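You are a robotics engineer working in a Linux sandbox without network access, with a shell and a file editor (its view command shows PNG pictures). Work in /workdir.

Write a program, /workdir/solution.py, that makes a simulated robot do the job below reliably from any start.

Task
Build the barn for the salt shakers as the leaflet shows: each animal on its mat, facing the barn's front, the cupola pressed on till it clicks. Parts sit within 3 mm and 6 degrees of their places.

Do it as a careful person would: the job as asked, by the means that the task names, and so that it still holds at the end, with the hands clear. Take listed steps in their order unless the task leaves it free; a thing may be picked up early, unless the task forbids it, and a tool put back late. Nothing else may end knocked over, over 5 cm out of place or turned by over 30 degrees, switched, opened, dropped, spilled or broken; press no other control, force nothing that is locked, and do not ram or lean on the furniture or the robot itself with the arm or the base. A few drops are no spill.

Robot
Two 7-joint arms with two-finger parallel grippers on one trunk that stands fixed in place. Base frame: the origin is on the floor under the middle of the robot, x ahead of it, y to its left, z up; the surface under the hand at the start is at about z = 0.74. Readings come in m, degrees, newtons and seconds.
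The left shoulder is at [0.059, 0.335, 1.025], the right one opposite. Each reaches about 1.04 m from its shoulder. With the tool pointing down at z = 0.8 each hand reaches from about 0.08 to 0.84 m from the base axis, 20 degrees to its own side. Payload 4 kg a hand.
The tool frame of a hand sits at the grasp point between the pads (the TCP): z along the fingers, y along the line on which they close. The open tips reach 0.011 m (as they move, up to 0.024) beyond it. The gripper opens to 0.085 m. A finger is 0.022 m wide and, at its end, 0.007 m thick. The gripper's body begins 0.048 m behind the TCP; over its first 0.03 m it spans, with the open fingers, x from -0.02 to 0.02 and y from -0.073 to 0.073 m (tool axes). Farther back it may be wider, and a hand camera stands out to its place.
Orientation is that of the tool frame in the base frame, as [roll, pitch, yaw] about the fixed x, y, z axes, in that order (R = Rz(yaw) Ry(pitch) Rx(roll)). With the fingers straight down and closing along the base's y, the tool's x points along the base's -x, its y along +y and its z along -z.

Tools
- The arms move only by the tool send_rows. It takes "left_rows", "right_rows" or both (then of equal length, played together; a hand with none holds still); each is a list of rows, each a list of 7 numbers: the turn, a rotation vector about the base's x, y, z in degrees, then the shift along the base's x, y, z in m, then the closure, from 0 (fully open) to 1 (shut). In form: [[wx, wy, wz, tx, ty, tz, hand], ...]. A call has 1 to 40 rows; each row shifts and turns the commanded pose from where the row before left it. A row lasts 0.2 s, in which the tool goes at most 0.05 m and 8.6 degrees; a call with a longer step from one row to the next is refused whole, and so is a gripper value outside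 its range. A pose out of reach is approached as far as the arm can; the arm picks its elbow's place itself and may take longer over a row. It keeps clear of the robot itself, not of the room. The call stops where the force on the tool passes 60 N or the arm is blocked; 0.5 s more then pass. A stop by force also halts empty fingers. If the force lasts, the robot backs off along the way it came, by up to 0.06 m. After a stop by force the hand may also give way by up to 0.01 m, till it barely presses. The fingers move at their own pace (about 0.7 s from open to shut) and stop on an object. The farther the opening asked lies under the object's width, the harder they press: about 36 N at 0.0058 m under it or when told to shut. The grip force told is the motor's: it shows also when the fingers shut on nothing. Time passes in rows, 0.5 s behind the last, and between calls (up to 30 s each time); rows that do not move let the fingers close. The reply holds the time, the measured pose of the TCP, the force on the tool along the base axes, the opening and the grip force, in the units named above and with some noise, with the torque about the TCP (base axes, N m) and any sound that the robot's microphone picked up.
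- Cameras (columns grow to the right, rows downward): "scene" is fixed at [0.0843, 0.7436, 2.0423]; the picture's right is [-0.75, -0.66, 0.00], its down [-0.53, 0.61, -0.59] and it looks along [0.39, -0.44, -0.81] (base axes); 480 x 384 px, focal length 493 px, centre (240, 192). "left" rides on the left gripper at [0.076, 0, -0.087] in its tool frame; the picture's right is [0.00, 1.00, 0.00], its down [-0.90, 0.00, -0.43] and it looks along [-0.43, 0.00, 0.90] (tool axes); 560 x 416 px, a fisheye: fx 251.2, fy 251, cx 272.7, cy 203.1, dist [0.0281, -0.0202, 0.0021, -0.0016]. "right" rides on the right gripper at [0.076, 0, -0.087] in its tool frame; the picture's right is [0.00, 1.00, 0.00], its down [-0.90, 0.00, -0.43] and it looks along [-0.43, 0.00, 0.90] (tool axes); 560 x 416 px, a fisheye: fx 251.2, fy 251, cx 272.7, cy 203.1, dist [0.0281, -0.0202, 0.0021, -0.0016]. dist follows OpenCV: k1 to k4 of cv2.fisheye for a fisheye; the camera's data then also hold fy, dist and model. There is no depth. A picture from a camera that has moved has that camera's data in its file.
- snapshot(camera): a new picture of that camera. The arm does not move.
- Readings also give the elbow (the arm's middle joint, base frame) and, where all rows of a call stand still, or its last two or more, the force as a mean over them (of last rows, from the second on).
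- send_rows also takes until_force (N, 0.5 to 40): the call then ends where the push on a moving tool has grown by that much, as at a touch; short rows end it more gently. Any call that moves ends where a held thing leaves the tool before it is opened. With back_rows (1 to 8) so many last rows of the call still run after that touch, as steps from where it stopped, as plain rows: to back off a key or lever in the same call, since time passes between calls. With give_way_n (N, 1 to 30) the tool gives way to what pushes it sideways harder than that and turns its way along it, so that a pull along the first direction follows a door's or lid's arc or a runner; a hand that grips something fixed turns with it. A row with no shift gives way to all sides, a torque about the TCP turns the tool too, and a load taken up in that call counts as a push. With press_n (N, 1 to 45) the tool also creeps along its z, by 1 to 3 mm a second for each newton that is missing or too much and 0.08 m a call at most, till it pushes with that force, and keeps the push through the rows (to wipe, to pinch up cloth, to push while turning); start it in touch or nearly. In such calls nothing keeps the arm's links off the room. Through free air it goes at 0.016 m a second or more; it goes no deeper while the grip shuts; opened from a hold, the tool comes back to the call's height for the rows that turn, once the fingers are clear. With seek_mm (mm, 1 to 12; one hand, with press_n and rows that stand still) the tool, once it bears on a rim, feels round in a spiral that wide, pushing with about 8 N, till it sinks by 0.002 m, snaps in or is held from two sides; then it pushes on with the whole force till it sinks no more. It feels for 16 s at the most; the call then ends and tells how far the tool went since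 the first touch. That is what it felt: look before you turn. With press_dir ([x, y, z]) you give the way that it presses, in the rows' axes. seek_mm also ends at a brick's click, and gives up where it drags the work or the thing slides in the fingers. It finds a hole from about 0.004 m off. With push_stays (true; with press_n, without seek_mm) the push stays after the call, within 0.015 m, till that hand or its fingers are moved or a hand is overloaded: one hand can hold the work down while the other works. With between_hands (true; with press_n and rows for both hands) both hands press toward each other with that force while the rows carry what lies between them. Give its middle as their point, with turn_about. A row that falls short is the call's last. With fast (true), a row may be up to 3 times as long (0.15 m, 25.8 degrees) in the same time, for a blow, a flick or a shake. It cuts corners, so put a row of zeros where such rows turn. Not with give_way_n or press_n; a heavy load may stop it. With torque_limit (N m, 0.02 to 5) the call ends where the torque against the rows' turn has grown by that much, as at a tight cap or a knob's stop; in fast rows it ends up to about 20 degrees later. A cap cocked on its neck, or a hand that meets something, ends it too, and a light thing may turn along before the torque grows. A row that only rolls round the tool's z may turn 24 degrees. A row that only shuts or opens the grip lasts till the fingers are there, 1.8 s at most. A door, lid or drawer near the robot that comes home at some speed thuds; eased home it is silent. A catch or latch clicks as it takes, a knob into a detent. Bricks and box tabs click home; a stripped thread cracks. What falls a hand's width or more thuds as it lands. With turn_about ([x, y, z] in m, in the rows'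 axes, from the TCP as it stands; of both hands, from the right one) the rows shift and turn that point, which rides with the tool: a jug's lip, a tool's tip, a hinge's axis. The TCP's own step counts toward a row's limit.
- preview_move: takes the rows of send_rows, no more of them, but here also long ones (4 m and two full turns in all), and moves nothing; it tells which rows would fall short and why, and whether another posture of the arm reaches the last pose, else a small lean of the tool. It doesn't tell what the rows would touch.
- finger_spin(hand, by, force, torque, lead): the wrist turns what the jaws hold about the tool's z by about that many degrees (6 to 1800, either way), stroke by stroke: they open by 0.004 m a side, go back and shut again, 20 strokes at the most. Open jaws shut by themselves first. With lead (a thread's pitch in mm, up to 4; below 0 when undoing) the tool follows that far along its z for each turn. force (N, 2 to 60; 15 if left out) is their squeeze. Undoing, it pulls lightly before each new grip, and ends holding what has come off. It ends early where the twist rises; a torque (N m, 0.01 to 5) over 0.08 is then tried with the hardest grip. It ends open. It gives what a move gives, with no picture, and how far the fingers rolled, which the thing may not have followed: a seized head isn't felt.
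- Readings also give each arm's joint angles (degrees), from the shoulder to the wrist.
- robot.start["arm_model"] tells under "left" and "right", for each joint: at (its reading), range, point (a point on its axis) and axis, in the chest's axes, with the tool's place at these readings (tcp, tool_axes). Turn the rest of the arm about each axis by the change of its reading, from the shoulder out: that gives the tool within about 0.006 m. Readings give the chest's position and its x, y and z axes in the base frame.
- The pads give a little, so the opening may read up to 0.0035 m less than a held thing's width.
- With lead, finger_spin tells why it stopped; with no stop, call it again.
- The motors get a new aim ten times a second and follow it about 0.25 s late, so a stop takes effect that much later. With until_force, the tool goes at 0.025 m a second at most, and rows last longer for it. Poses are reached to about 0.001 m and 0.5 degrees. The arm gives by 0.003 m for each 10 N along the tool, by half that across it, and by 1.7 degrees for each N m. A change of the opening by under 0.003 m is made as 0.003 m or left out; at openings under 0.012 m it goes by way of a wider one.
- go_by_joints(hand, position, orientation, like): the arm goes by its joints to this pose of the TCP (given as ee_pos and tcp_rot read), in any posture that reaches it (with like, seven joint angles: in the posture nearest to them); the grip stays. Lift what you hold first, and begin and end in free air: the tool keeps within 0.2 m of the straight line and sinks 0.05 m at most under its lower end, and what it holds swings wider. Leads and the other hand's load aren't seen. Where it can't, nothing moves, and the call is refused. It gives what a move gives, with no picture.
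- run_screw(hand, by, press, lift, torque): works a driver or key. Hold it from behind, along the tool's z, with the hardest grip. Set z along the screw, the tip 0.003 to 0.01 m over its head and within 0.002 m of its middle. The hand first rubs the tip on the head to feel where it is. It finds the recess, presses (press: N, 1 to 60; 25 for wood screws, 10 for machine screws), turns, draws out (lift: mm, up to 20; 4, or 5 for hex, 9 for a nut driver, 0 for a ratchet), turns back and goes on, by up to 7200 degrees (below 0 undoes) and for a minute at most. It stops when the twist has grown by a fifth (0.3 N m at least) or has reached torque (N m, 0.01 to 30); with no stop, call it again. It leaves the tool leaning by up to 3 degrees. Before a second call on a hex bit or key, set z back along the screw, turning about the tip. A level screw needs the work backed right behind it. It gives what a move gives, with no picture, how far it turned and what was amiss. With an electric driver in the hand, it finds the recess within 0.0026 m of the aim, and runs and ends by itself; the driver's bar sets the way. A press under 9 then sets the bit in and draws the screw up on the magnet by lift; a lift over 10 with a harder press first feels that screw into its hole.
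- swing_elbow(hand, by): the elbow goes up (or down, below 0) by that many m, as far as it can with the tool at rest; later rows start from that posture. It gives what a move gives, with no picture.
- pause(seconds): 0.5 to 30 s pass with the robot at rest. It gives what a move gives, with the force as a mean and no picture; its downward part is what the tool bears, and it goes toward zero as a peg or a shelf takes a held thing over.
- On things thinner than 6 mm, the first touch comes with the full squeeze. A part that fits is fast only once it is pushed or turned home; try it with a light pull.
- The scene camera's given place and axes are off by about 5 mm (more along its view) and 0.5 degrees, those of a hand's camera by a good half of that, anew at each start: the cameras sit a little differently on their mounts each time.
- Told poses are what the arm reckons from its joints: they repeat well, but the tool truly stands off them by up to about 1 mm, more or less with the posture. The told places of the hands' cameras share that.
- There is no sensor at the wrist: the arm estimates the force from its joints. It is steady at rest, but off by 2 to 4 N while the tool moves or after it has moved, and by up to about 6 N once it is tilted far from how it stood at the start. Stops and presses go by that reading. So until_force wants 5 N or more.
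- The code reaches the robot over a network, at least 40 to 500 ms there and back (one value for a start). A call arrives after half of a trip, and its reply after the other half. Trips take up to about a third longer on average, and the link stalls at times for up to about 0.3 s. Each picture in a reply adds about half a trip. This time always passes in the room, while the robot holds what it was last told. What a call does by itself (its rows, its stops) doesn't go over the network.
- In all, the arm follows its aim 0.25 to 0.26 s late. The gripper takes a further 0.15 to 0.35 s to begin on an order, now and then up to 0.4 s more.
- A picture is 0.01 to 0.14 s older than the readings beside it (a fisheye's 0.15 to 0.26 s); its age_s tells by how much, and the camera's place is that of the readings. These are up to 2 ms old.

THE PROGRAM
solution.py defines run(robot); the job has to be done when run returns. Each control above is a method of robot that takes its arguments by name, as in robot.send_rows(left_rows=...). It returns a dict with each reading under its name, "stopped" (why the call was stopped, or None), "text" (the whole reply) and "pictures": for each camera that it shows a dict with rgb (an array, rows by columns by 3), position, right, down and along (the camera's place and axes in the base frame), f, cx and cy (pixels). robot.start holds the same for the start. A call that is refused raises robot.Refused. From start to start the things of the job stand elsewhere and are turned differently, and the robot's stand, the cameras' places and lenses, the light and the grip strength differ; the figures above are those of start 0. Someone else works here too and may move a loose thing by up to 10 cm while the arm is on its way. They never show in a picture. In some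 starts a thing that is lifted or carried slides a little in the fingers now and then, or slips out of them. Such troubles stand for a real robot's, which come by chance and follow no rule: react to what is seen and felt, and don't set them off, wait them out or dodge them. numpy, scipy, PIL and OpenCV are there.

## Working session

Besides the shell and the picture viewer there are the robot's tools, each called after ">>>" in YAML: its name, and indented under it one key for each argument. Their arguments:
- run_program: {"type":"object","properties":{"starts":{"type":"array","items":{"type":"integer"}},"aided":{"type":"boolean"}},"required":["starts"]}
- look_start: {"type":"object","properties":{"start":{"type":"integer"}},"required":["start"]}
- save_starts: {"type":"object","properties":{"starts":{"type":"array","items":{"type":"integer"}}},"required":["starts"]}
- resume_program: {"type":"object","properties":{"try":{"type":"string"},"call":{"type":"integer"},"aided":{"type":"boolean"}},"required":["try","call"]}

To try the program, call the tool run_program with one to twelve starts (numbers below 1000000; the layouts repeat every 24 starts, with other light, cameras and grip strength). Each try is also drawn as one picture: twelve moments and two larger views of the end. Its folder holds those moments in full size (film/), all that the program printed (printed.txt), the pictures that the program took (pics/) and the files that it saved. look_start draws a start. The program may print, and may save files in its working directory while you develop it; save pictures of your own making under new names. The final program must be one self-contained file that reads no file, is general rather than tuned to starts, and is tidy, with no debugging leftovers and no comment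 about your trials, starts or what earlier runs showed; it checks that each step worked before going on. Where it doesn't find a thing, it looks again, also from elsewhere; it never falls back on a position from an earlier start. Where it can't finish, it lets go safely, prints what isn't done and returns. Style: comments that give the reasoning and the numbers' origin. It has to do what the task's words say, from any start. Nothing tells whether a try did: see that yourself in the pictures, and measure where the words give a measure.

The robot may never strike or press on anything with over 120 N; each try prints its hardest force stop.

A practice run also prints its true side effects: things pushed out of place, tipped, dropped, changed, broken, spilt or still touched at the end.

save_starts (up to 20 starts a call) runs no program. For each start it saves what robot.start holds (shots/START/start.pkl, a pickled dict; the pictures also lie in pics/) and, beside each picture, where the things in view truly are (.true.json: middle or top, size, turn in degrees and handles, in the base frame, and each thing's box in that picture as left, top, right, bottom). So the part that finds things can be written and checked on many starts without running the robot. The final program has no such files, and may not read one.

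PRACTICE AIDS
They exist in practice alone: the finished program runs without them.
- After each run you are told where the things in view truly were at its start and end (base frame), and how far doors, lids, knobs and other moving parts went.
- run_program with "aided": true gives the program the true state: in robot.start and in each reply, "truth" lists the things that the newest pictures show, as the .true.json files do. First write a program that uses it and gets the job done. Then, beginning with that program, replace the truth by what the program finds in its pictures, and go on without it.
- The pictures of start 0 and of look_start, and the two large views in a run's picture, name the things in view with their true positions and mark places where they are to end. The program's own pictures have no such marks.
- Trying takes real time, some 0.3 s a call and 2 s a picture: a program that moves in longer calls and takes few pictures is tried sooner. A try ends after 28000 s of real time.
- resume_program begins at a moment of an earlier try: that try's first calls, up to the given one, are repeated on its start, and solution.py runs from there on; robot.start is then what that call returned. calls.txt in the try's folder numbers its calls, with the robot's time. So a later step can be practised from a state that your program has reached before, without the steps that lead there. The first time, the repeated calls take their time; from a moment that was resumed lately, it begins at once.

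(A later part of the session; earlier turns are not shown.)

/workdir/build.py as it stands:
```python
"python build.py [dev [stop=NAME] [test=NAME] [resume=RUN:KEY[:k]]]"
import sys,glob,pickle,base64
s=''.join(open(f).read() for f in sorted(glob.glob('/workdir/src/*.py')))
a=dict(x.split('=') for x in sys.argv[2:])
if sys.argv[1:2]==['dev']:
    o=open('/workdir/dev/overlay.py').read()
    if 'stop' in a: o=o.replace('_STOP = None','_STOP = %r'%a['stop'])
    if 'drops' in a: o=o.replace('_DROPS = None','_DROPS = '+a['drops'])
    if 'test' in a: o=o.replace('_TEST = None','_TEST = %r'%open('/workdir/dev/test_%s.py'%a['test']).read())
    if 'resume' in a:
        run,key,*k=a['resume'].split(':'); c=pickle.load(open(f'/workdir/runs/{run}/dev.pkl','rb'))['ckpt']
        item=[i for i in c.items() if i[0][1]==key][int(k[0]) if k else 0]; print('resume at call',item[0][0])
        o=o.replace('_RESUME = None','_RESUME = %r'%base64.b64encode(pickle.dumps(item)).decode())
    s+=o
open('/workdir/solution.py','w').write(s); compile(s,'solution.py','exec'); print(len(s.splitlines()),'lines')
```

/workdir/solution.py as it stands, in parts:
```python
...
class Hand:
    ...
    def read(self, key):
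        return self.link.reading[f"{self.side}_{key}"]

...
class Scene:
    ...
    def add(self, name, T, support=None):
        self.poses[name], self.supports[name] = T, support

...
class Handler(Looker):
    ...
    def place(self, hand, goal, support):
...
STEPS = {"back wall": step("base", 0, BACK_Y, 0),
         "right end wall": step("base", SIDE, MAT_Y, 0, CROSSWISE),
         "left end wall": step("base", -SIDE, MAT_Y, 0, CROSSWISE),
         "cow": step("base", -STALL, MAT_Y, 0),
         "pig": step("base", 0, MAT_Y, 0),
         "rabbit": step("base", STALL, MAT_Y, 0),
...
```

```bash
cd /workdir; python build.py; for s in 8 15 22 16; do echo "--- $s"; grep -v "   \. " runs/028_start$s/log.txt | sed -n '/===== loft/,$p' | cut -c1-190 | grep -v "refit base True\|^.*shows" | head -64; done
```

```text
2696 lines
--- 8
 265  712.6 ===== loft
 265  712.6 plan back wall ('0.0', 'left', None)  cpu 0
 270  728.3 refit vane True p0.86 moved [-0.2 -0.1 -0.5  0.2] at [694.7  69.4 746.2  48. ]
 270  728.3 GRIP back wall left tip [ 0.  0. 56.] w 8.0 lean 0 open 28 margin 8.0
 278  746.8 TILTED back wall -10
 278  746.8 plan left divider ('0.5', 'left', None)  cpu 0
 281  753.4 GRIP left divider left tip [-14.   0.  35.] w 8.0 lean 0 open 22 margin 6.2
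 284  759.1 refit base False p0.46 moved [ 0.  0.  0. -0.] at [560.1  71.7 760.  -92.2]
 286  762.9 !! grip the base is not where it was
 286  762.9 !! fit_in the base is not where it was
 286  762.9 !!!!! RECOVER loft the base is not where it was
 296  791.1 search base ([],) p0.71 (array([560. ,  72.5, 760. , -92.2]), array([0., 0., 1.])) cpu 2
 296  791.1 ===== loft
 302  812.5 measure back wall views [300, 302] p0.93 shift [ 0.4 -0.1  1.2 -8.9 -0.  -0.2] rel [-0.   0.5  1.2 -8.9 -0.  -0.2]
 308  838.7 measure back wall views [305, 308] p0.85 shift [ 0.1  1.5 -0.1 -0.2  0.1 -0.1] rel [-0.   1.   0.9 -9.1  0.1 -0.2]
 308  838.7 !! fit_in the back wall has been pushed out of its place
 308  838.7 !!!!! RECOVER loft the back wall has been pushed out of its place
 310  847.4 ===== back wall
 310  847.4 plan back wall ('0.3', 'left', None)  cpu 0
 312  852.0 refit vane True p0.86 moved [ 0.1  0.   0.1 -0. ] at [694.8  69.5 746.2  48. ]
 312  852.0 GRIP back wall left tip [ 1.8  0.  56.2] w 8.0 lean 17 open 28 margin 8.0
 322  876.4 measure back wall views [322, 321] p0.91 shift [ 0.7  0.8  0.4  0.   0.1 -0. ] rel [ 0.7  7.3 25.5 -0.2  0.2  0.4]
 324  886.4 lower True above 0.5
 329  891.4 measure back wall views [329, 328] p0.89 shift [-0.5  0.4 -0.1  0.2 -0.  -0.2] rel [ 0.3  0.5  0.4  0.   0.1 -0.1]
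 329  891.4 ===== loft
 334  905.8 measure back wall views [332, 334] p0.90 shift [ 0.4 -0.4  0.5  0.2  0.1 -0.1] rel [ 0.3  1.   0.5  0.2  0.1 -0.2]
 334  905.8 measure right end wall views [332, 334] p0.91 shift [ 0.5  0.4 -0.   0.  -0.2 -0.2] rel [ 0.5  0.7 -0.   0.  -0.2 -0.2]
 334  905.8 measure left end wall views [332, 334] p0.89 shift [ 0.1 -0.   0.6  0.1  0.1  0.2] rel [  -0.4   -0.4    0.6    0.1   -0.1 -179.8]
 334  905.8 measure right divider views [332, 334] p0.88 shift [ 0.1 -0.3 -0.2 -0.3 -0.1 -0.2] rel [ 0.2 -0.3 -0.2 -0.3 -0.1 -0.3]
 334  905.8 measure left divider views [332, 334] p0.72 shift [-0.4  0.1 -0.3  0.1  0.5  0.1] rel [   0.4   -0.1   -0.3    0.8   -0.1 -179.9]
 334  905.8 measure right gate views [332, 334] p0.78 shift [ 0.8  0.4 -0.2  0.  -0.1  0.1] rel [ 0.8  0.4 -0.2  0.  -0.1  0.1]
 334  905.8 measure middle gate views [332, 334] p0.78 shift [ 0.2 -0.4 -0.5 -0.2  0.   0.1] rel [ 0.2 -0.5 -0.5 -0.2  0.   0.1]
 334  905.8 measure left gate views [332, 334] p0.83 shift [ 0.3  0.3 -0.2 -0.5  0.4  0.3] rel [ 0.3  0.4 -0.2 -0.5  0.4  0.3]
 334  905.8 measure cow views [332, 334] p0.74 shift [-0.2  0.1 -0.1 -0.2  0.6 -1. ] rel [ 0.2  0.5  0.5 -0.9  1.5 -2.2]
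 334  905.8 measure pig views [332, 334] p0.76 shift [ 0.4 -0.1 -0.3 -0.1 -0.2  0. ] rel [ 0.2 -0.4  0.1  0.4 -0.  -0. ]
 334  905.8 measure rabbit views [332, 334] p0.72 shift [ 0.5 -0.2 -0.  -0.1 -0.   0.9] rel [ 0.8  0.1 -0.4 -0.7  0.2  1. ]
 334  905.8 plan loft ('0.5', 'right', None)  cpu 0
 337  925.2 refit loft True p0.90 moved [ 0.4  0.7  0.  -0. ] at [ 489.7 -239.9  752.   -90. ]
 337  925.2 GRIP loft right tip [-0. -0.  8.] w 10.0 lean 0 open 30 margin 8.0
 346  945.3 measure loft views [346, 345] p0.88 shift [-0.  -1.2  0.1 -0.4 -0.  -0. ] rel [-0.3 -1.7 25.9 -0.4 -0.4 -0.2]
 348  956.8 lower True above -0.0
 353  962.5 measure loft views [353, 352] p0.90 shift [ 0.4  0.1 -0.2 -0.3  0.4 -0.1] rel [ 0.1  1.9 -0.2 -0.1  0.3 -0. ]
--- 15
 259  699.0 ===== loft
 259  699.0 plan back wall ('0.0', 'right', None)  cpu 0
 262  710.0 GRIP back wall right tip [ 0.  0. 56.] w 8.0 lean 0 open 28 margin 8.0
 272  731.1 TILTED back wall -10
 272  731.1 plan left gate ('2.9', 'right', None)  cpu 0
 274  736.1 GRIP left gate right tip [23.  0. 17.] w 6.0 lean 0 open 13 margin 2.7
 285  760.2 TILTED left gate 10
 289  768.6 measure back wall views [287, 289] p0.93 shift [ 0.3  0.5  1.  -9.1 -0.2 -0.2] rel [ 0.7  0.7  1.  -9.1 -0.2 -0. ]
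 292  775.1 measure back wall views [290, 292] p0.93 shift [-0.5 -0.2  0.6  0.2  0.4  0.1] rel [ 0.2  0.9  1.6 -8.9  0.1  0.1]
 292  775.1 !! fit_in the back wall has been pushed out of its place
 292  775.1 !!!!! RECOVER loft the back wall has been pushed out of its place
 294  783.2 ===== back wall
 294  783.2 plan back wall ('0.3', 'left', None)  cpu 0
 296  788.3 GRIP back wall left tip [ 1.8  0.  56.2] w 8.0 lean 17 open 28 margin 8.0
 306  812.6 measure back wall views [306, 305] p0.92 shift [-1.9  0.2 -0.2 -0.   0.2  0. ] rel [-1.8  6.6 26.5 -0.4 -0.  -0.1]
 308  822.6 lower True above 0.6
 313  827.2 measure back wall views [313, 312] p0.91 shift [-0.2 -0.3 -0.1  0.2  0.  -0.1] rel [-0.7  0.3  0.5 -0.1  0.1 -0.2]
 313  827.2 ===== loft
 319  847.2 measure back wall views [316, 319] p0.91 shift [-0.9  0.2  0.5 -0.4  0.1 -0.2] rel [-0.7 -0.   0.5 -0.4  0.1 -0.2]
 319  847.2 measure right end wall views [316, 319] p0.92 shift [-0.2 -0.3  0.  -0.1  0.   0.2] rel [   0.2    0.3    0.     0.     0.2 -179.8]
 319  847.2 measure left end wall views [316, 319] p0.91 shift [-0.3 -1.1  0.3 -0.2 -0.   0.4] rel [-0.  -1.2  0.3 -0.2 -0.   0.3]
 319  847.2 measure right divider views [316, 319] p0.81 shift [-0.2  0.3  0.1  0.5  0.  -0.1] rel [-0.3  0.4  0.1  0.5  0.  -0.1]
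 319  847.2 measure left divider views [316, 319] p0.76 shift [ 0.2 -0.5 -0.1  0.1  0.2 -0. ] rel [ -0.2   0.5  -0.1  -0.2   0.2 180. ]
 319  847.2 measure right gate views [316, 319] p0.84 shift [-0.1 -0.2 -0.2 -0.7 -0.2  0.1] rel [-0.1 -0.2 -0.2 -0.7 -0.2  0.1]
 319  847.2 measure middle gate views [316, 319] p0.84 shift [ 0.4 -0.2 -0.3 -0.6  0.1  0.3] rel [ 0.4 -0.3 -0.3 -0.6  0.1  0.3]
 319  847.2 measure left gate views [316, 319] p0.87 shift [-0.1 -0.5  0.  -0.6 -0.1  0.1] rel [-0.1 -0.5  0.  -0.6 -0.1  0.1]
 319  847.2 measure cow views [316, 319] p0.79 shift [-0.2  0.  -0.1  0.1  0.3 -0. ] rel [-0.7  0.3  0.3 -0.4  0.9 -1.1]
 319  847.2 measure pig views [316, 319] p0.78 shift [ 0.2 -0.2 -0.3 -0.  -0.1  0.2] rel [ 0.2 -0.2 -0.   0.5  0.5  0. ]
 319  847.2 measure rabbit views [316, 319] p0.76 shift [ 0.3 -0.4  0.3 -0.6 -0.   1. ] rel [ 1.1  0.3 -0.2 -0.6  0.2  1. ]
 319  847.2 plan loft ('0.3', 'right', None)  cpu 0
 321  863.1 refit loft True p0.90 moved [-0.2 -0.9  0.  -0.2] at [ 490.6 -392.1  752.    86.7]
 321  863.1 GRIP loft right tip [0. 0. 8.] w 10.0 lean 0 open 30 margin 8.0
 330  883.2 measure loft views [330, 329] p0.89 shift [-0.6  1.1 -0.3 -0.3  0.  -0. ] rel [  0.   -0.5  26.8  -0.3  -0.6 179.9]
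 333  894.8 lower True above -0.3
 338  899.4 measure loft views [338, 337] p0.90 shift [ 0.2 -0.5 -0.3  0.2 -0.1 -0.1] rel [  0.6   0.5  -0.7   0.3   0.3 179.8]
--- 22
 255  689.9 ===== loft
 255  689.9 plan left end wall ('0.0', 'left', None)  cpu 0
 258  702.0 GRIP left end wall left tip [ 0.  0. 62.] w 8.0 lean 0 open 28 margin 8.0
 267  722.2 TILTED left end wall 10
 267  722.2 plan right divider ('0.7', 'left', None)  cpu 0
 269  728.4 GRIP right divider left tip [-12.2   0.   35.2] w 8.0 lean 15 open 22 margin 6.6
 279  752.5 TILTED right divider 10
 283  761.0 measure back wall views [281, 283] p0.80 shift [ 0.6  1.  -0.4 -0.  -0.2  0. ] rel [-0.3 -0.1 -0.4 -0.  -0.2  0.1]
 283  761.0 measure right end wall views [281, 283] p0.90 shift [ 0.2 -0.1 -0.3 -0.2  0.1  0.1] rel [  -0.2    0.1   -0.3    0.1    0.3 -180. ]
 283  761.0 measure left end wall views [281, 283] p0.91 shift [-0.4 -0.   0.3  9.2  0.3  0.1] rel [   0.4    0.1    0.3    0.4  -14.5 -179.3]
 288  783.7 measure left end wall views [286, 288] p0.92 shift [ 1.  -1.3  0.4  0.2 -0.2  0.4] rel [   0.2    0.2    0.5    0.1  -14.8 -178.9]
 288  783.7 !! fit_in the left end wall has been pushed out of its place
 288  783.7 !!!!! RECOVER loft the left end wall has been pushed out of its place
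 290  792.8 ===== left end wall
 290  792.8 plan left end wall ('0.0', 'left', None)  cpu 0
 292  797.4 GRIP left end wall left tip [ 0.  0. 62.] w 8.0 lean 9 open 28 margin 8.0
 302  820.7 measure left end wall views [302, 301] p0.85 shift [ 1.   0.3 -0.2  0.  -0.4  0. ] rel [  -5.7    1.    25.1    0.    -0.2 -179.9]
 304  829.4 lower True above -0.4
 309  834.6 measure left end wall views [309, 308] p0.89 shift [-0.  -0.1 -0.  -0.1  0.  -0.1] rel [   0.4    0.5   -0.4    0.     0.1 -180. ]
 309  834.6 ===== loft
 313  845.8 measure back wall views [311, 313] p0.82 shift [-0.3 -0.2  0.2 -0.1 -0.2 -0.1] rel [-0.4 -0.4  0.2 -0.1 -0.2 -0.1]
 313  845.8 measure right end wall views [311, 313] p0.84 shift [ 0.3  0.3 -0.5  0.  -0.1  0. ] rel [  -0.2   -0.4   -0.5   -0.1   -0.  -180. ]
 313  845.8 measure left end wall views [311, 313] p0.88 shift [-0.3  0.1 -0.4  0.   0.   0.1] rel [   0.4    0.2   -0.4    0.    -0.  -179.9]
 313  845.8 measure right divider views [311, 313] p0.77 shift [-0.5  0.8  0.1  0.7  0.2  0.3] rel [-0.5  0.8  0.1  0.7  0.2  0.3]
 313  845.8 measure left divider views [311, 313] p0.77 shift [-0.2  0.   0.1 -0.3  0.  -0.3] rel [  0.2  -0.    0.1  -0.1  -0.5 179.7]
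 313  845.8 measure right gate views [311, 313] p0.67 shift [-0.1  0.2  0.3 -0.   0.1 -0.4] rel [-0.1  0.3  0.3 -0.   0.1 -0.3]
 313  845.8 measure middle gate views [311, 313] p0.74 shift [-0.3  0.8  0.1 -0.3  0.3 -0.1] rel [-0.3  0.8  0.1 -0.3  0.3 -0.1]
 313  845.8 measure left gate views [311, 313] p0.70 shift [ 0.2  0.3 -0.4  0.1 -0.6  0.6] rel [ 0.2  0.3 -0.4  0.1 -0.6  0.6]
 313  845.8 measure cow views [311, 313] p0.79 shift [-0.1  0.4 -0.  -0.1  0.1  0.8] rel [-0.7  0.5  0.5 -0.4  0.6  0.7]
 313  845.8 measure pig views [311, 313] p0.77 shift [ 0.   0.1  0.1 -0.3 -0.5  0.9] rel [-1.2  0.5  0.5  0.  -0.8  0.8]
 313  845.8 measure rabbit views [311, 313] p0.59 shift [-0.2  0.3  0.5 -0.2 -0.1 -0.3] rel [-0.4  0.7  0.1 -0.3  0.1 -0. ]
 313  845.8 plan loft ('0.3', 'right', None)  cpu 0
 315  864.8 refit loft True p0.87 moved [-0.8  0.7  0.  -0.1] at [ 543.8 -423.4  752.   112.4]
 315  864.8 GRIP loft right tip [0. 0. 8.] w 10.0 lean 0 open 30 margin 8.0
 324  886.0 measure loft views [324, 323] p0.88 shift [ 0.3  0.7 -0.3  0.1  0.  -0. ] rel [  1.2  -1.6  24.9  -0.3  -0.2 179.7]
 326  897.1 lower True above -0.5
 331  903.1 measure loft views [331, 330] p0.91 shift [-0.6 -0.5 -0.5  0.1 -0.1  0. ] rel [  0.5   0.1  -1.    0.1   0.1 179.8]
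--- 16
 297  840.3 ===== loft
 297  840.3 plan right end wall ('0.0', 'left', None)  cpu 0
 301  853.1 GRIP right end wall left tip [ 0.  0. 62.] w 8.0 lean 0 open 22 margin 7.0
 310  876.4 TILTED right end wall 10
 310  876.4 plan left divider ('0.5', 'right', None)  cpu 0
 312  882.6 GRIP left divider right tip [-14.   0.  35.] w 8.0 lean 0 open 22 margin 6.2
 321  904.9 TILTED left divider 10
 325  917.0 measure back wall views [323, 325] p0.86 shift [-0.4  1.9  0.3  0.7  0.   0.3] rel [-0.4  1.3  0.3  0.7  0.   0.2]
 325  917.0 measure right end wall views [323, 325] p0.90 shift [ 0.7  0.1  0.1  9.2 -0.5  0.6] rel [ 0.7  0.   0.1  9.2 -0.5  0.6]
 332  939.8 measure right end wall views [330, 332] p0.92 shift [-0.9 -0.1  0.4  0.   0.4 -0.9] rel [ 0.3  0.3  0.5  9.2 -0.  -0.2]
 332  939.8 !! fit_in the right end wall has been pushed out of its place
 332  939.8 !!!!! RECOVER loft the right end wall has been pushed out of its place
 334  948.4 ===== right end wall
 334  948.4 plan right end wall ('0.0', 'left', None)  cpu 0
 337  956.0 GRIP right end wall left tip [ 0.  0. 62.] w 8.0 lean 9 open 28 margin 8.0
 347  980.4 measure right end wall views [347, 346] p0.91 shift [-0.8  0.4 -5.2  0.   0.1  0. ] rel [-7.9  1.1 22.6  0.3 -0.2  0.4]
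 351  988.9 measure right end wall views [351, 350] p0.93 shift [ 0.4 -0.1  0.2  0.  -0.1  0. ] rel [ 0.1 -0.2 25.9 -0.4 -0.2 -0.2]
 353  998.1 lower True above -0.0
 358 1003.0 measure right end wall views [358, 357] p0.94 shift [-0.4 -0.4  0.1  0.4  0.1 -0.1] rel [ 0.3  0.   0.1 -0.  -0.  -0.3]
 358 1003.0 ===== loft
 365 1026.6 measure back wall views [361, 365] p0.90 shift [-0.1  0.   0.4  0.   0.   0.1] rel [ 0.2 -0.1  0.4  0.   0.   0. ]
 365 1026.6 measure right end wall views [361, 365] p0.86 shift [ 0.6 -0.  -0.4  0.  -0.2 -0.3] rel [ 0.5  0.1 -0.4  0.  -0.2 -0.3]
 365 1026.6 measure left end wall views [361, 365] p0.91 shift [-0.1  0.1 -0.1  0.1  0.1 -0. ] rel [  0.2  -0.2  -0.1  -0.2   0.2 179.9]
 365 1026.6 measure right divider views [361, 365] p0.78 shift [-0.1  0.5  0.1  0.1  0.3  0.1] rel [   0.1   -0.6    0.1    0.4   -0.2 -179.9]
 365 1026.6 measure left divider views [361, 365] p0.78 shift [ 0.2 -0.2 -0.1 -0.2  0.5  0.2] rel [  -0.2    0.2   -0.1    0.7    0.4 -179.8]
 365 1026.6 measure right gate views [361, 365] p0.82 shift [-0.6  0.2  0.2 -0.2  0.4 -0. ] rel [-0.6  0.2  0.2 -0.2  0.4 -0. ]
 365 1026.6 measure middle gate views [361, 365] p0.81 shift [ 0.2  0.4 -0.1 -0.   0.7 -0.2] rel [ 0.2  0.4 -0.1 -0.   0.7 -0.2]
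 365 1026.6 measure left gate views [361, 365] p0.77 shift [-0.   0.4 -0.3 -0.1  0.2  0.1] rel [-0.   0.4 -0.3 -0.1  0.2  0.1]
 365 1026.6 measure cow views [361, 365] p0.78 shift [-0.5  0.4 -0.1  0.1  0.4  1. ] rel [-0.6 -0.2  0.1 -0.8  1.3 -0.4]
 365 1026.6 measure pig views [361, 365] p0.70 shift [ 0.1  0.2 -0.2 -0.   0.   0.5] rel [-0.   0.3  0.7  0.8  0.   0.9]
 365 1026.6 measure rabbit views [361, 365] p0.58 shift [-0.2  0.   0.3  0.3 -0.   0.2] rel [-0.9 -1.3 -0.5 -0.1 -0.   1.9]
 365 1026.6 plan loft ('0.3', 'right', None)  cpu 0
 368 1049.3 refit loft True p0.88 moved [-0.2 -0.1  0.  -0.1] at [ 432.  -361.7  752.    86.5]
 368 1049.3 GRIP loft right tip [0. 0. 8.] w 10.0 lean 0 open 30 margin 8.0
 377 1073.9 measure loft views [377, 376] p0.87 shift [ 1.1  0.7 -9.7  0.2 -0.  -0. ] rel [ 0.8  2.5 16.8  0.3 -0.1  0.5]
 380 1083.0 measure loft views [380, 379] p0.87 shift [-0.4 -0.1 -0.2 -0.1 -0.  -0. ] rel [-0.7  1.3 26.3  0.3 -0.1  0.5]
 382 1094.8 lower True above -0.2
 387 1099.7 measure loft views [387, 386] p0.89 shift [ 0.7 -0.2 -0.3  0.1  0.1 -0.2] rel [ 0.1  1.2 -0.5  0.4  0.   0.1]
```

```bash
cd /workdir; python - <<'EOF'
import ast,re,collections
s=open('solution.py').read(); t=ast.parse(s)
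defs=set()
for n in ast.walk(t):
    if isinstance(n,(ast.FunctionDef,ast.ClassDef)): defs.add(n.name)
for n in t.body:
    if isinstance(n,ast.Assign):
        for x in n.targets:
            for y in ast.walk(x):
                if isinstance(y,ast.Name): defs.add(y.id)
    if isinstance(n,(ast.Import,ast.ImportFrom)):
        for a in n.names: defs.add((a.asname or a.name).split('.')[0])
use=collections.Counter()
for n in ast.walk(t):
    if isinstance(n,ast.Name) and isinstance(n.ctx,ast.Load): use[n.id]+=1
    if isinstance(n,ast.Attribute) and isinstance(n.ctx,ast.Load): use[n.attr]+=1
print('unused',[d for d in defs if not use[d]])
attrs={n.attr for n in ast.walk(t) if isinstance(n,ast.Attribute) and isinstance(n.ctx,ast.Store)}
print('attrs unused',[a for a in attrs if not use[a]])
for f in ast.walk(t):
    if isinstance(f,ast.FunctionDef):
        loads={n.id for n in ast.walk(f) if isinstance(n,ast.Name) and isinstance(n.ctx,ast.Load)}
        st={n.id for n in ast.walk(f) if isinstance(n,ast.Name) and isinstance(n.ctx,ast.Store)}|{a.arg for a in f.args.args}
        u=[x for x in st-loads if x not in('_','self')]
        if u: print(f.name,u)
print(max(map(len,s.splitlines())))
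EOF
grep -n -i -E "trial|start [0-9]|run [0-9]|earlier run|debug|TODO|layout|open\(|pickle|truth|print\(" solution.py; sed -n 1,45p solution.py
```

```text
unused ['run']
attrs unused []
148
2648:            print("The cupola was pressed on with 45 N, but no click was heard.")
2677:                print(f"Setback with the {self.job}: {new}.")
2681:                print(f"Giving up: {loss}.")
2692:        print("Not done: the " + ", the ".join(left) + "." if left else "The barn is built.")
import collections
import contextlib
import copy
import functools
import heapq
import itertools
import math

import cv2
import numpy as np
from scipy import fft
from scipy.spatial import ConvexHull
from scipy.spatial.transform import Rotation

# ----------------------------------------------------------------------------
# Poses and solids. All lengths are mm and all angles degrees; a pose is a 4x4.
# ----------------------------------------------------------------------------


def pose(x=0.0, y=0.0, z=0.0, yaw=0.0, pitch=0.0, roll=0.0):
    (ca, sa), (cb, sb), (cc, sc) = ((math.cos(a), math.sin(a)) for a in map(math.radians, (yaw, pitch, roll)))
    return np.array([[ca * cb, ca * sb * sc - sa * cc, ca * sb * cc + sa * sc, x],
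                     [sa * cb, sa * sb * sc + ca * cc, sa * sb * cc - ca * sc, y],
                     [-sb, cb * sc, cb * cc, z], [0, 0, 0, 1]])


def frame(origin, axes):
    T = np.eye(4)
    T[:3, :3], T[:3, 3] = axes, origin
    return T


def inv(T):
    return np.linalg.inv(T)     # transposing would let rounding errors grow from move to move


def apply(T, points):
    return np.asarray(points, float) @ T[:3, :3].T + T[:3, 3]


def shifted(T, by):
    return frame(T[:3, 3] + by, T[:3, :3])


def raised(T, by):
```

```bash
cd /workdir; python - <<'EOF'
import tokenize,ast
s=open('solution.py').read()
n=0
out=[]
for tok in tokenize.generate_tokens(open('solution.py').readline):
    if tok.type==tokenize.COMMENT and not tok.string.startswith('# ---') and tok.start[0]<1790: out.append((tok.start[0],tok.string[2:]))
for l,c in out: print(l,c)
EOF
```

```text
16 Poses and solids. All lengths are mm and all angles degrees; a pose is a 4x4.
34 transposing would let rounding errors grow from move to move
145 maps it onto the unit ball
157 the golden angle spreads them evenly
198 so that the polygon has the circle's mean width
264 The kit, measured with the hand cameras.
370 An animal's origin lies under the middle of its body, and it faces its own -y, as the barn does.
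404 The vane's origin is under its collar; its arrow points along its own x.
431 The gripper, in its tool frame. It is drawn to hide what it hides, and its
432 outline in its own camera's picture tells how that camera sits on its mount.
436 the camera as the data sheet has it
460 Each piece: its half thickness along x and its (y, z) outline.
476 What lies behind the gripper: the wrist, the gripper's housing, and the camera on its bracket.
480 shoulder to elbow to wrist to TCP, from the arm's model
485 Vision: draw the shapes where they are thought to be, and move them until the
486 drawing's edges lie on the picture's. Edges are taken relative to the colours
487 around them, so that neither exposure nor colour cast changes them.
490 rad off the axis at which the fisheye's round frame begins
590 The room is lit from above: in the pictures an upright face has 0.68 of a top's brightness.
595 Brightness and two colour differences. Colour counts more, since shadows leave it alone.
605 the 25 keeps grain out of the blacks
635 px; within a cell the drawn and the seen edges are taken to differ by one factor
649 An edge moves with the surface in front. Where that is another thing's, it tells nothing of ours.
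699 the score, from -1 to 1, tells how well the edges agree
702 neighbouring pixels err together: this many count as one measurement
733 Search: slide drawings of a thing over a picture that has been bent into a
734 view straight down. Such a view changes slowly with the thing's distance from
735 the point under the camera and not at all with its bearing, so one set of
736 drawings serves a whole ring of tiles.
739 px; a drawing takes the middle half, which leaves half a tile to slide over
772 Tiles lie half a tile apart, or closer for a thing so tall that its looks change quickly.
795 Look out to where the table is seen at 35 degrees.
807 the picture's rows run against y
857 The 25 is the strength of a few mm of edge: a scrap that happens to fit proves nothing.
862 The arms: what they reach, how they get round things, and the calls that move them.
882 a tool that points down, with its camera on the robot's side
883 shoulder to wrist; 735 would be the stretched arm
884 kept on the way: errors of a far look (3) and of a fast row (5), with room to spare
885 and room for a load to slide down in the fingers
886 those errors alone, for where there is no other way
887 kept in slow, straight moves among things that were seen from close by
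922 over the top of anything on the table
1009 the name of what it holds, and how
1080 the fingers take 0.7 s to shut
1111 After a touch the commanded pose lies on the path, as far along as the tool got.
1155 Grasps, in each thing's own frame.
1158 a felt grasp is approached to this height, and from there straight down
1218 it lies on its collar and the edge of its arrow
1220 The base has nothing to hold but the 74.2 between two slots; the fingers go 6.4 into them.
1226 A gate's faces leave the fingers little room beside the animal. By its ends it is taken from the front, away from the walls.
1234 The knuckles stand 32 proud of the pads and the walls only 37 from a mat's middle: outer animals go by the head.
1244 Lying, the vane is taken by its collar; standing, by its stem with the arrow between the pads, or else by the arrow.
1271 Within 15 degrees the pads hold even if their friction is only 0.3.
1299 The choice of hand and grasp.
1303 A hand's share of a carry: it takes the thing to the goal with this index, or to a meeting, where it hands it over.
1306 lifted by this, a part's tabs (10) are well out of their slots
1307 and from this height they still clear them after a slide in the fingers
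1308 three times what a close look errs by
1322 Shut to within 2 of the thing on either side, the fingers must not have met another part of it yet.
1326 Under 13 the gripper would open by way of a wider opening. The base's slots leave 1 of play a side.
1374 Stretched farther than 815, an arm may be blocked when it tries to raise the base's 5 N.
1416 The wrists need some 65 degrees between them; beyond 125 the tools would have to lean too far.
1455 Drawn back, each hand has to get straight up past the other one.
1466 The scene: where each thing is thought to be, and how that is kept up to date.
1469 How each loose thing can rest on the table, first as it is laid out. Large and plain things come first, for the search.
1474 From close by, a thing in its place has a presence of 0.5 to 0.9, and an empty place one under 0.35.
1476 The boards repeat themselves, though: laid one stall off, the bare base still has 0.63.
1478 the arm's 1 mm at most, and what calibrating leaves
1481 left between the barn and what waits beside it; the knuckles overhang the base by 14
1482 Where the hands look from to see it all, as (x, y to the hand's own side, z, yaw, lean): they cover the table twice.
1487 over the table, and where to search on it
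1532 a thing without a support rests on the table, or where it fell
1533 two corners of a rectangle that is known to be table
1534 the presence that has to do for a thing which shows badly
1535 the presence that a thing had when it was last missed
1633 too far to be trusted: it may have caught on something else
1663 A board with things on it has most likely just been nudged, and it has not been turned round.
1680 Where that level is taken up by other things, it is nearer to the camera that saw it.
1689 It has to rest on something. Its tabs may be in a slot, and an animal's ears sink into what it lies on.
1701 Only the tabs tell their tops from their feet. Right over its slots, a plate does not stand on its head.
1716 With more freedom a fit is always a little better, and among so many ways to lie a false one can reach 0.5.
1727 a plate looks the same from both faces
1730 It was there all along, in a glare perhaps. Less will have to do in close pictures of it.
1748 Those that have hardly moved are quickly found, and then their edges mislead the search no more.
1754 It may just be in shadow, so another place has to be much the likelier.
1773 The things are to appear over the fingers: in the picture's middle, or to one side of it.
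1783 staying saves a move
```

```bash
cd /workdir; python - <<'EOF'
p='src/a_geometry.py'; s=open(p).read()
doc='''"""Builds the barn for the salt shakers, in the order of its leaflet (see STEPS).

The parts are found by fitting drawings of them to the hand cameras' pictures. One hand carries
a part while the other one's camera helps to measure how it sits in the fingers and, afterwards,
how it stands in its place. Whatever does not look or feel right is a Setback: the program
looks how things stand now, and takes up the first step that is not done.
"""
'''
if not s.startswith('"""'): open(p,'w').write(doc+s)
EOF
python build.py; head -12 solution.py; python -c "import solution; print(solution.run)"; rm -rf __pycache__; cp -r src src_029; cp solution.py src_029/solution_clean.txt
```

```text
2703 lines
"""Builds the barn for the salt shakers, in the order of its leaflet (see STEPS).

The parts are found by fitting drawings of them to the hand cameras' pictures. One hand carries
a part while the other one's camera helps to measure how it sits in the fingers and, afterwards,
how it stands in its place. Whatever does not look or feel right is a Setback: the program
looks how things stand now, and takes up the first step that is not done.
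"""
import collections
import contextlib
import copy
import functools
import heapq
<function run at 0x7f7005b9d6c0>
```

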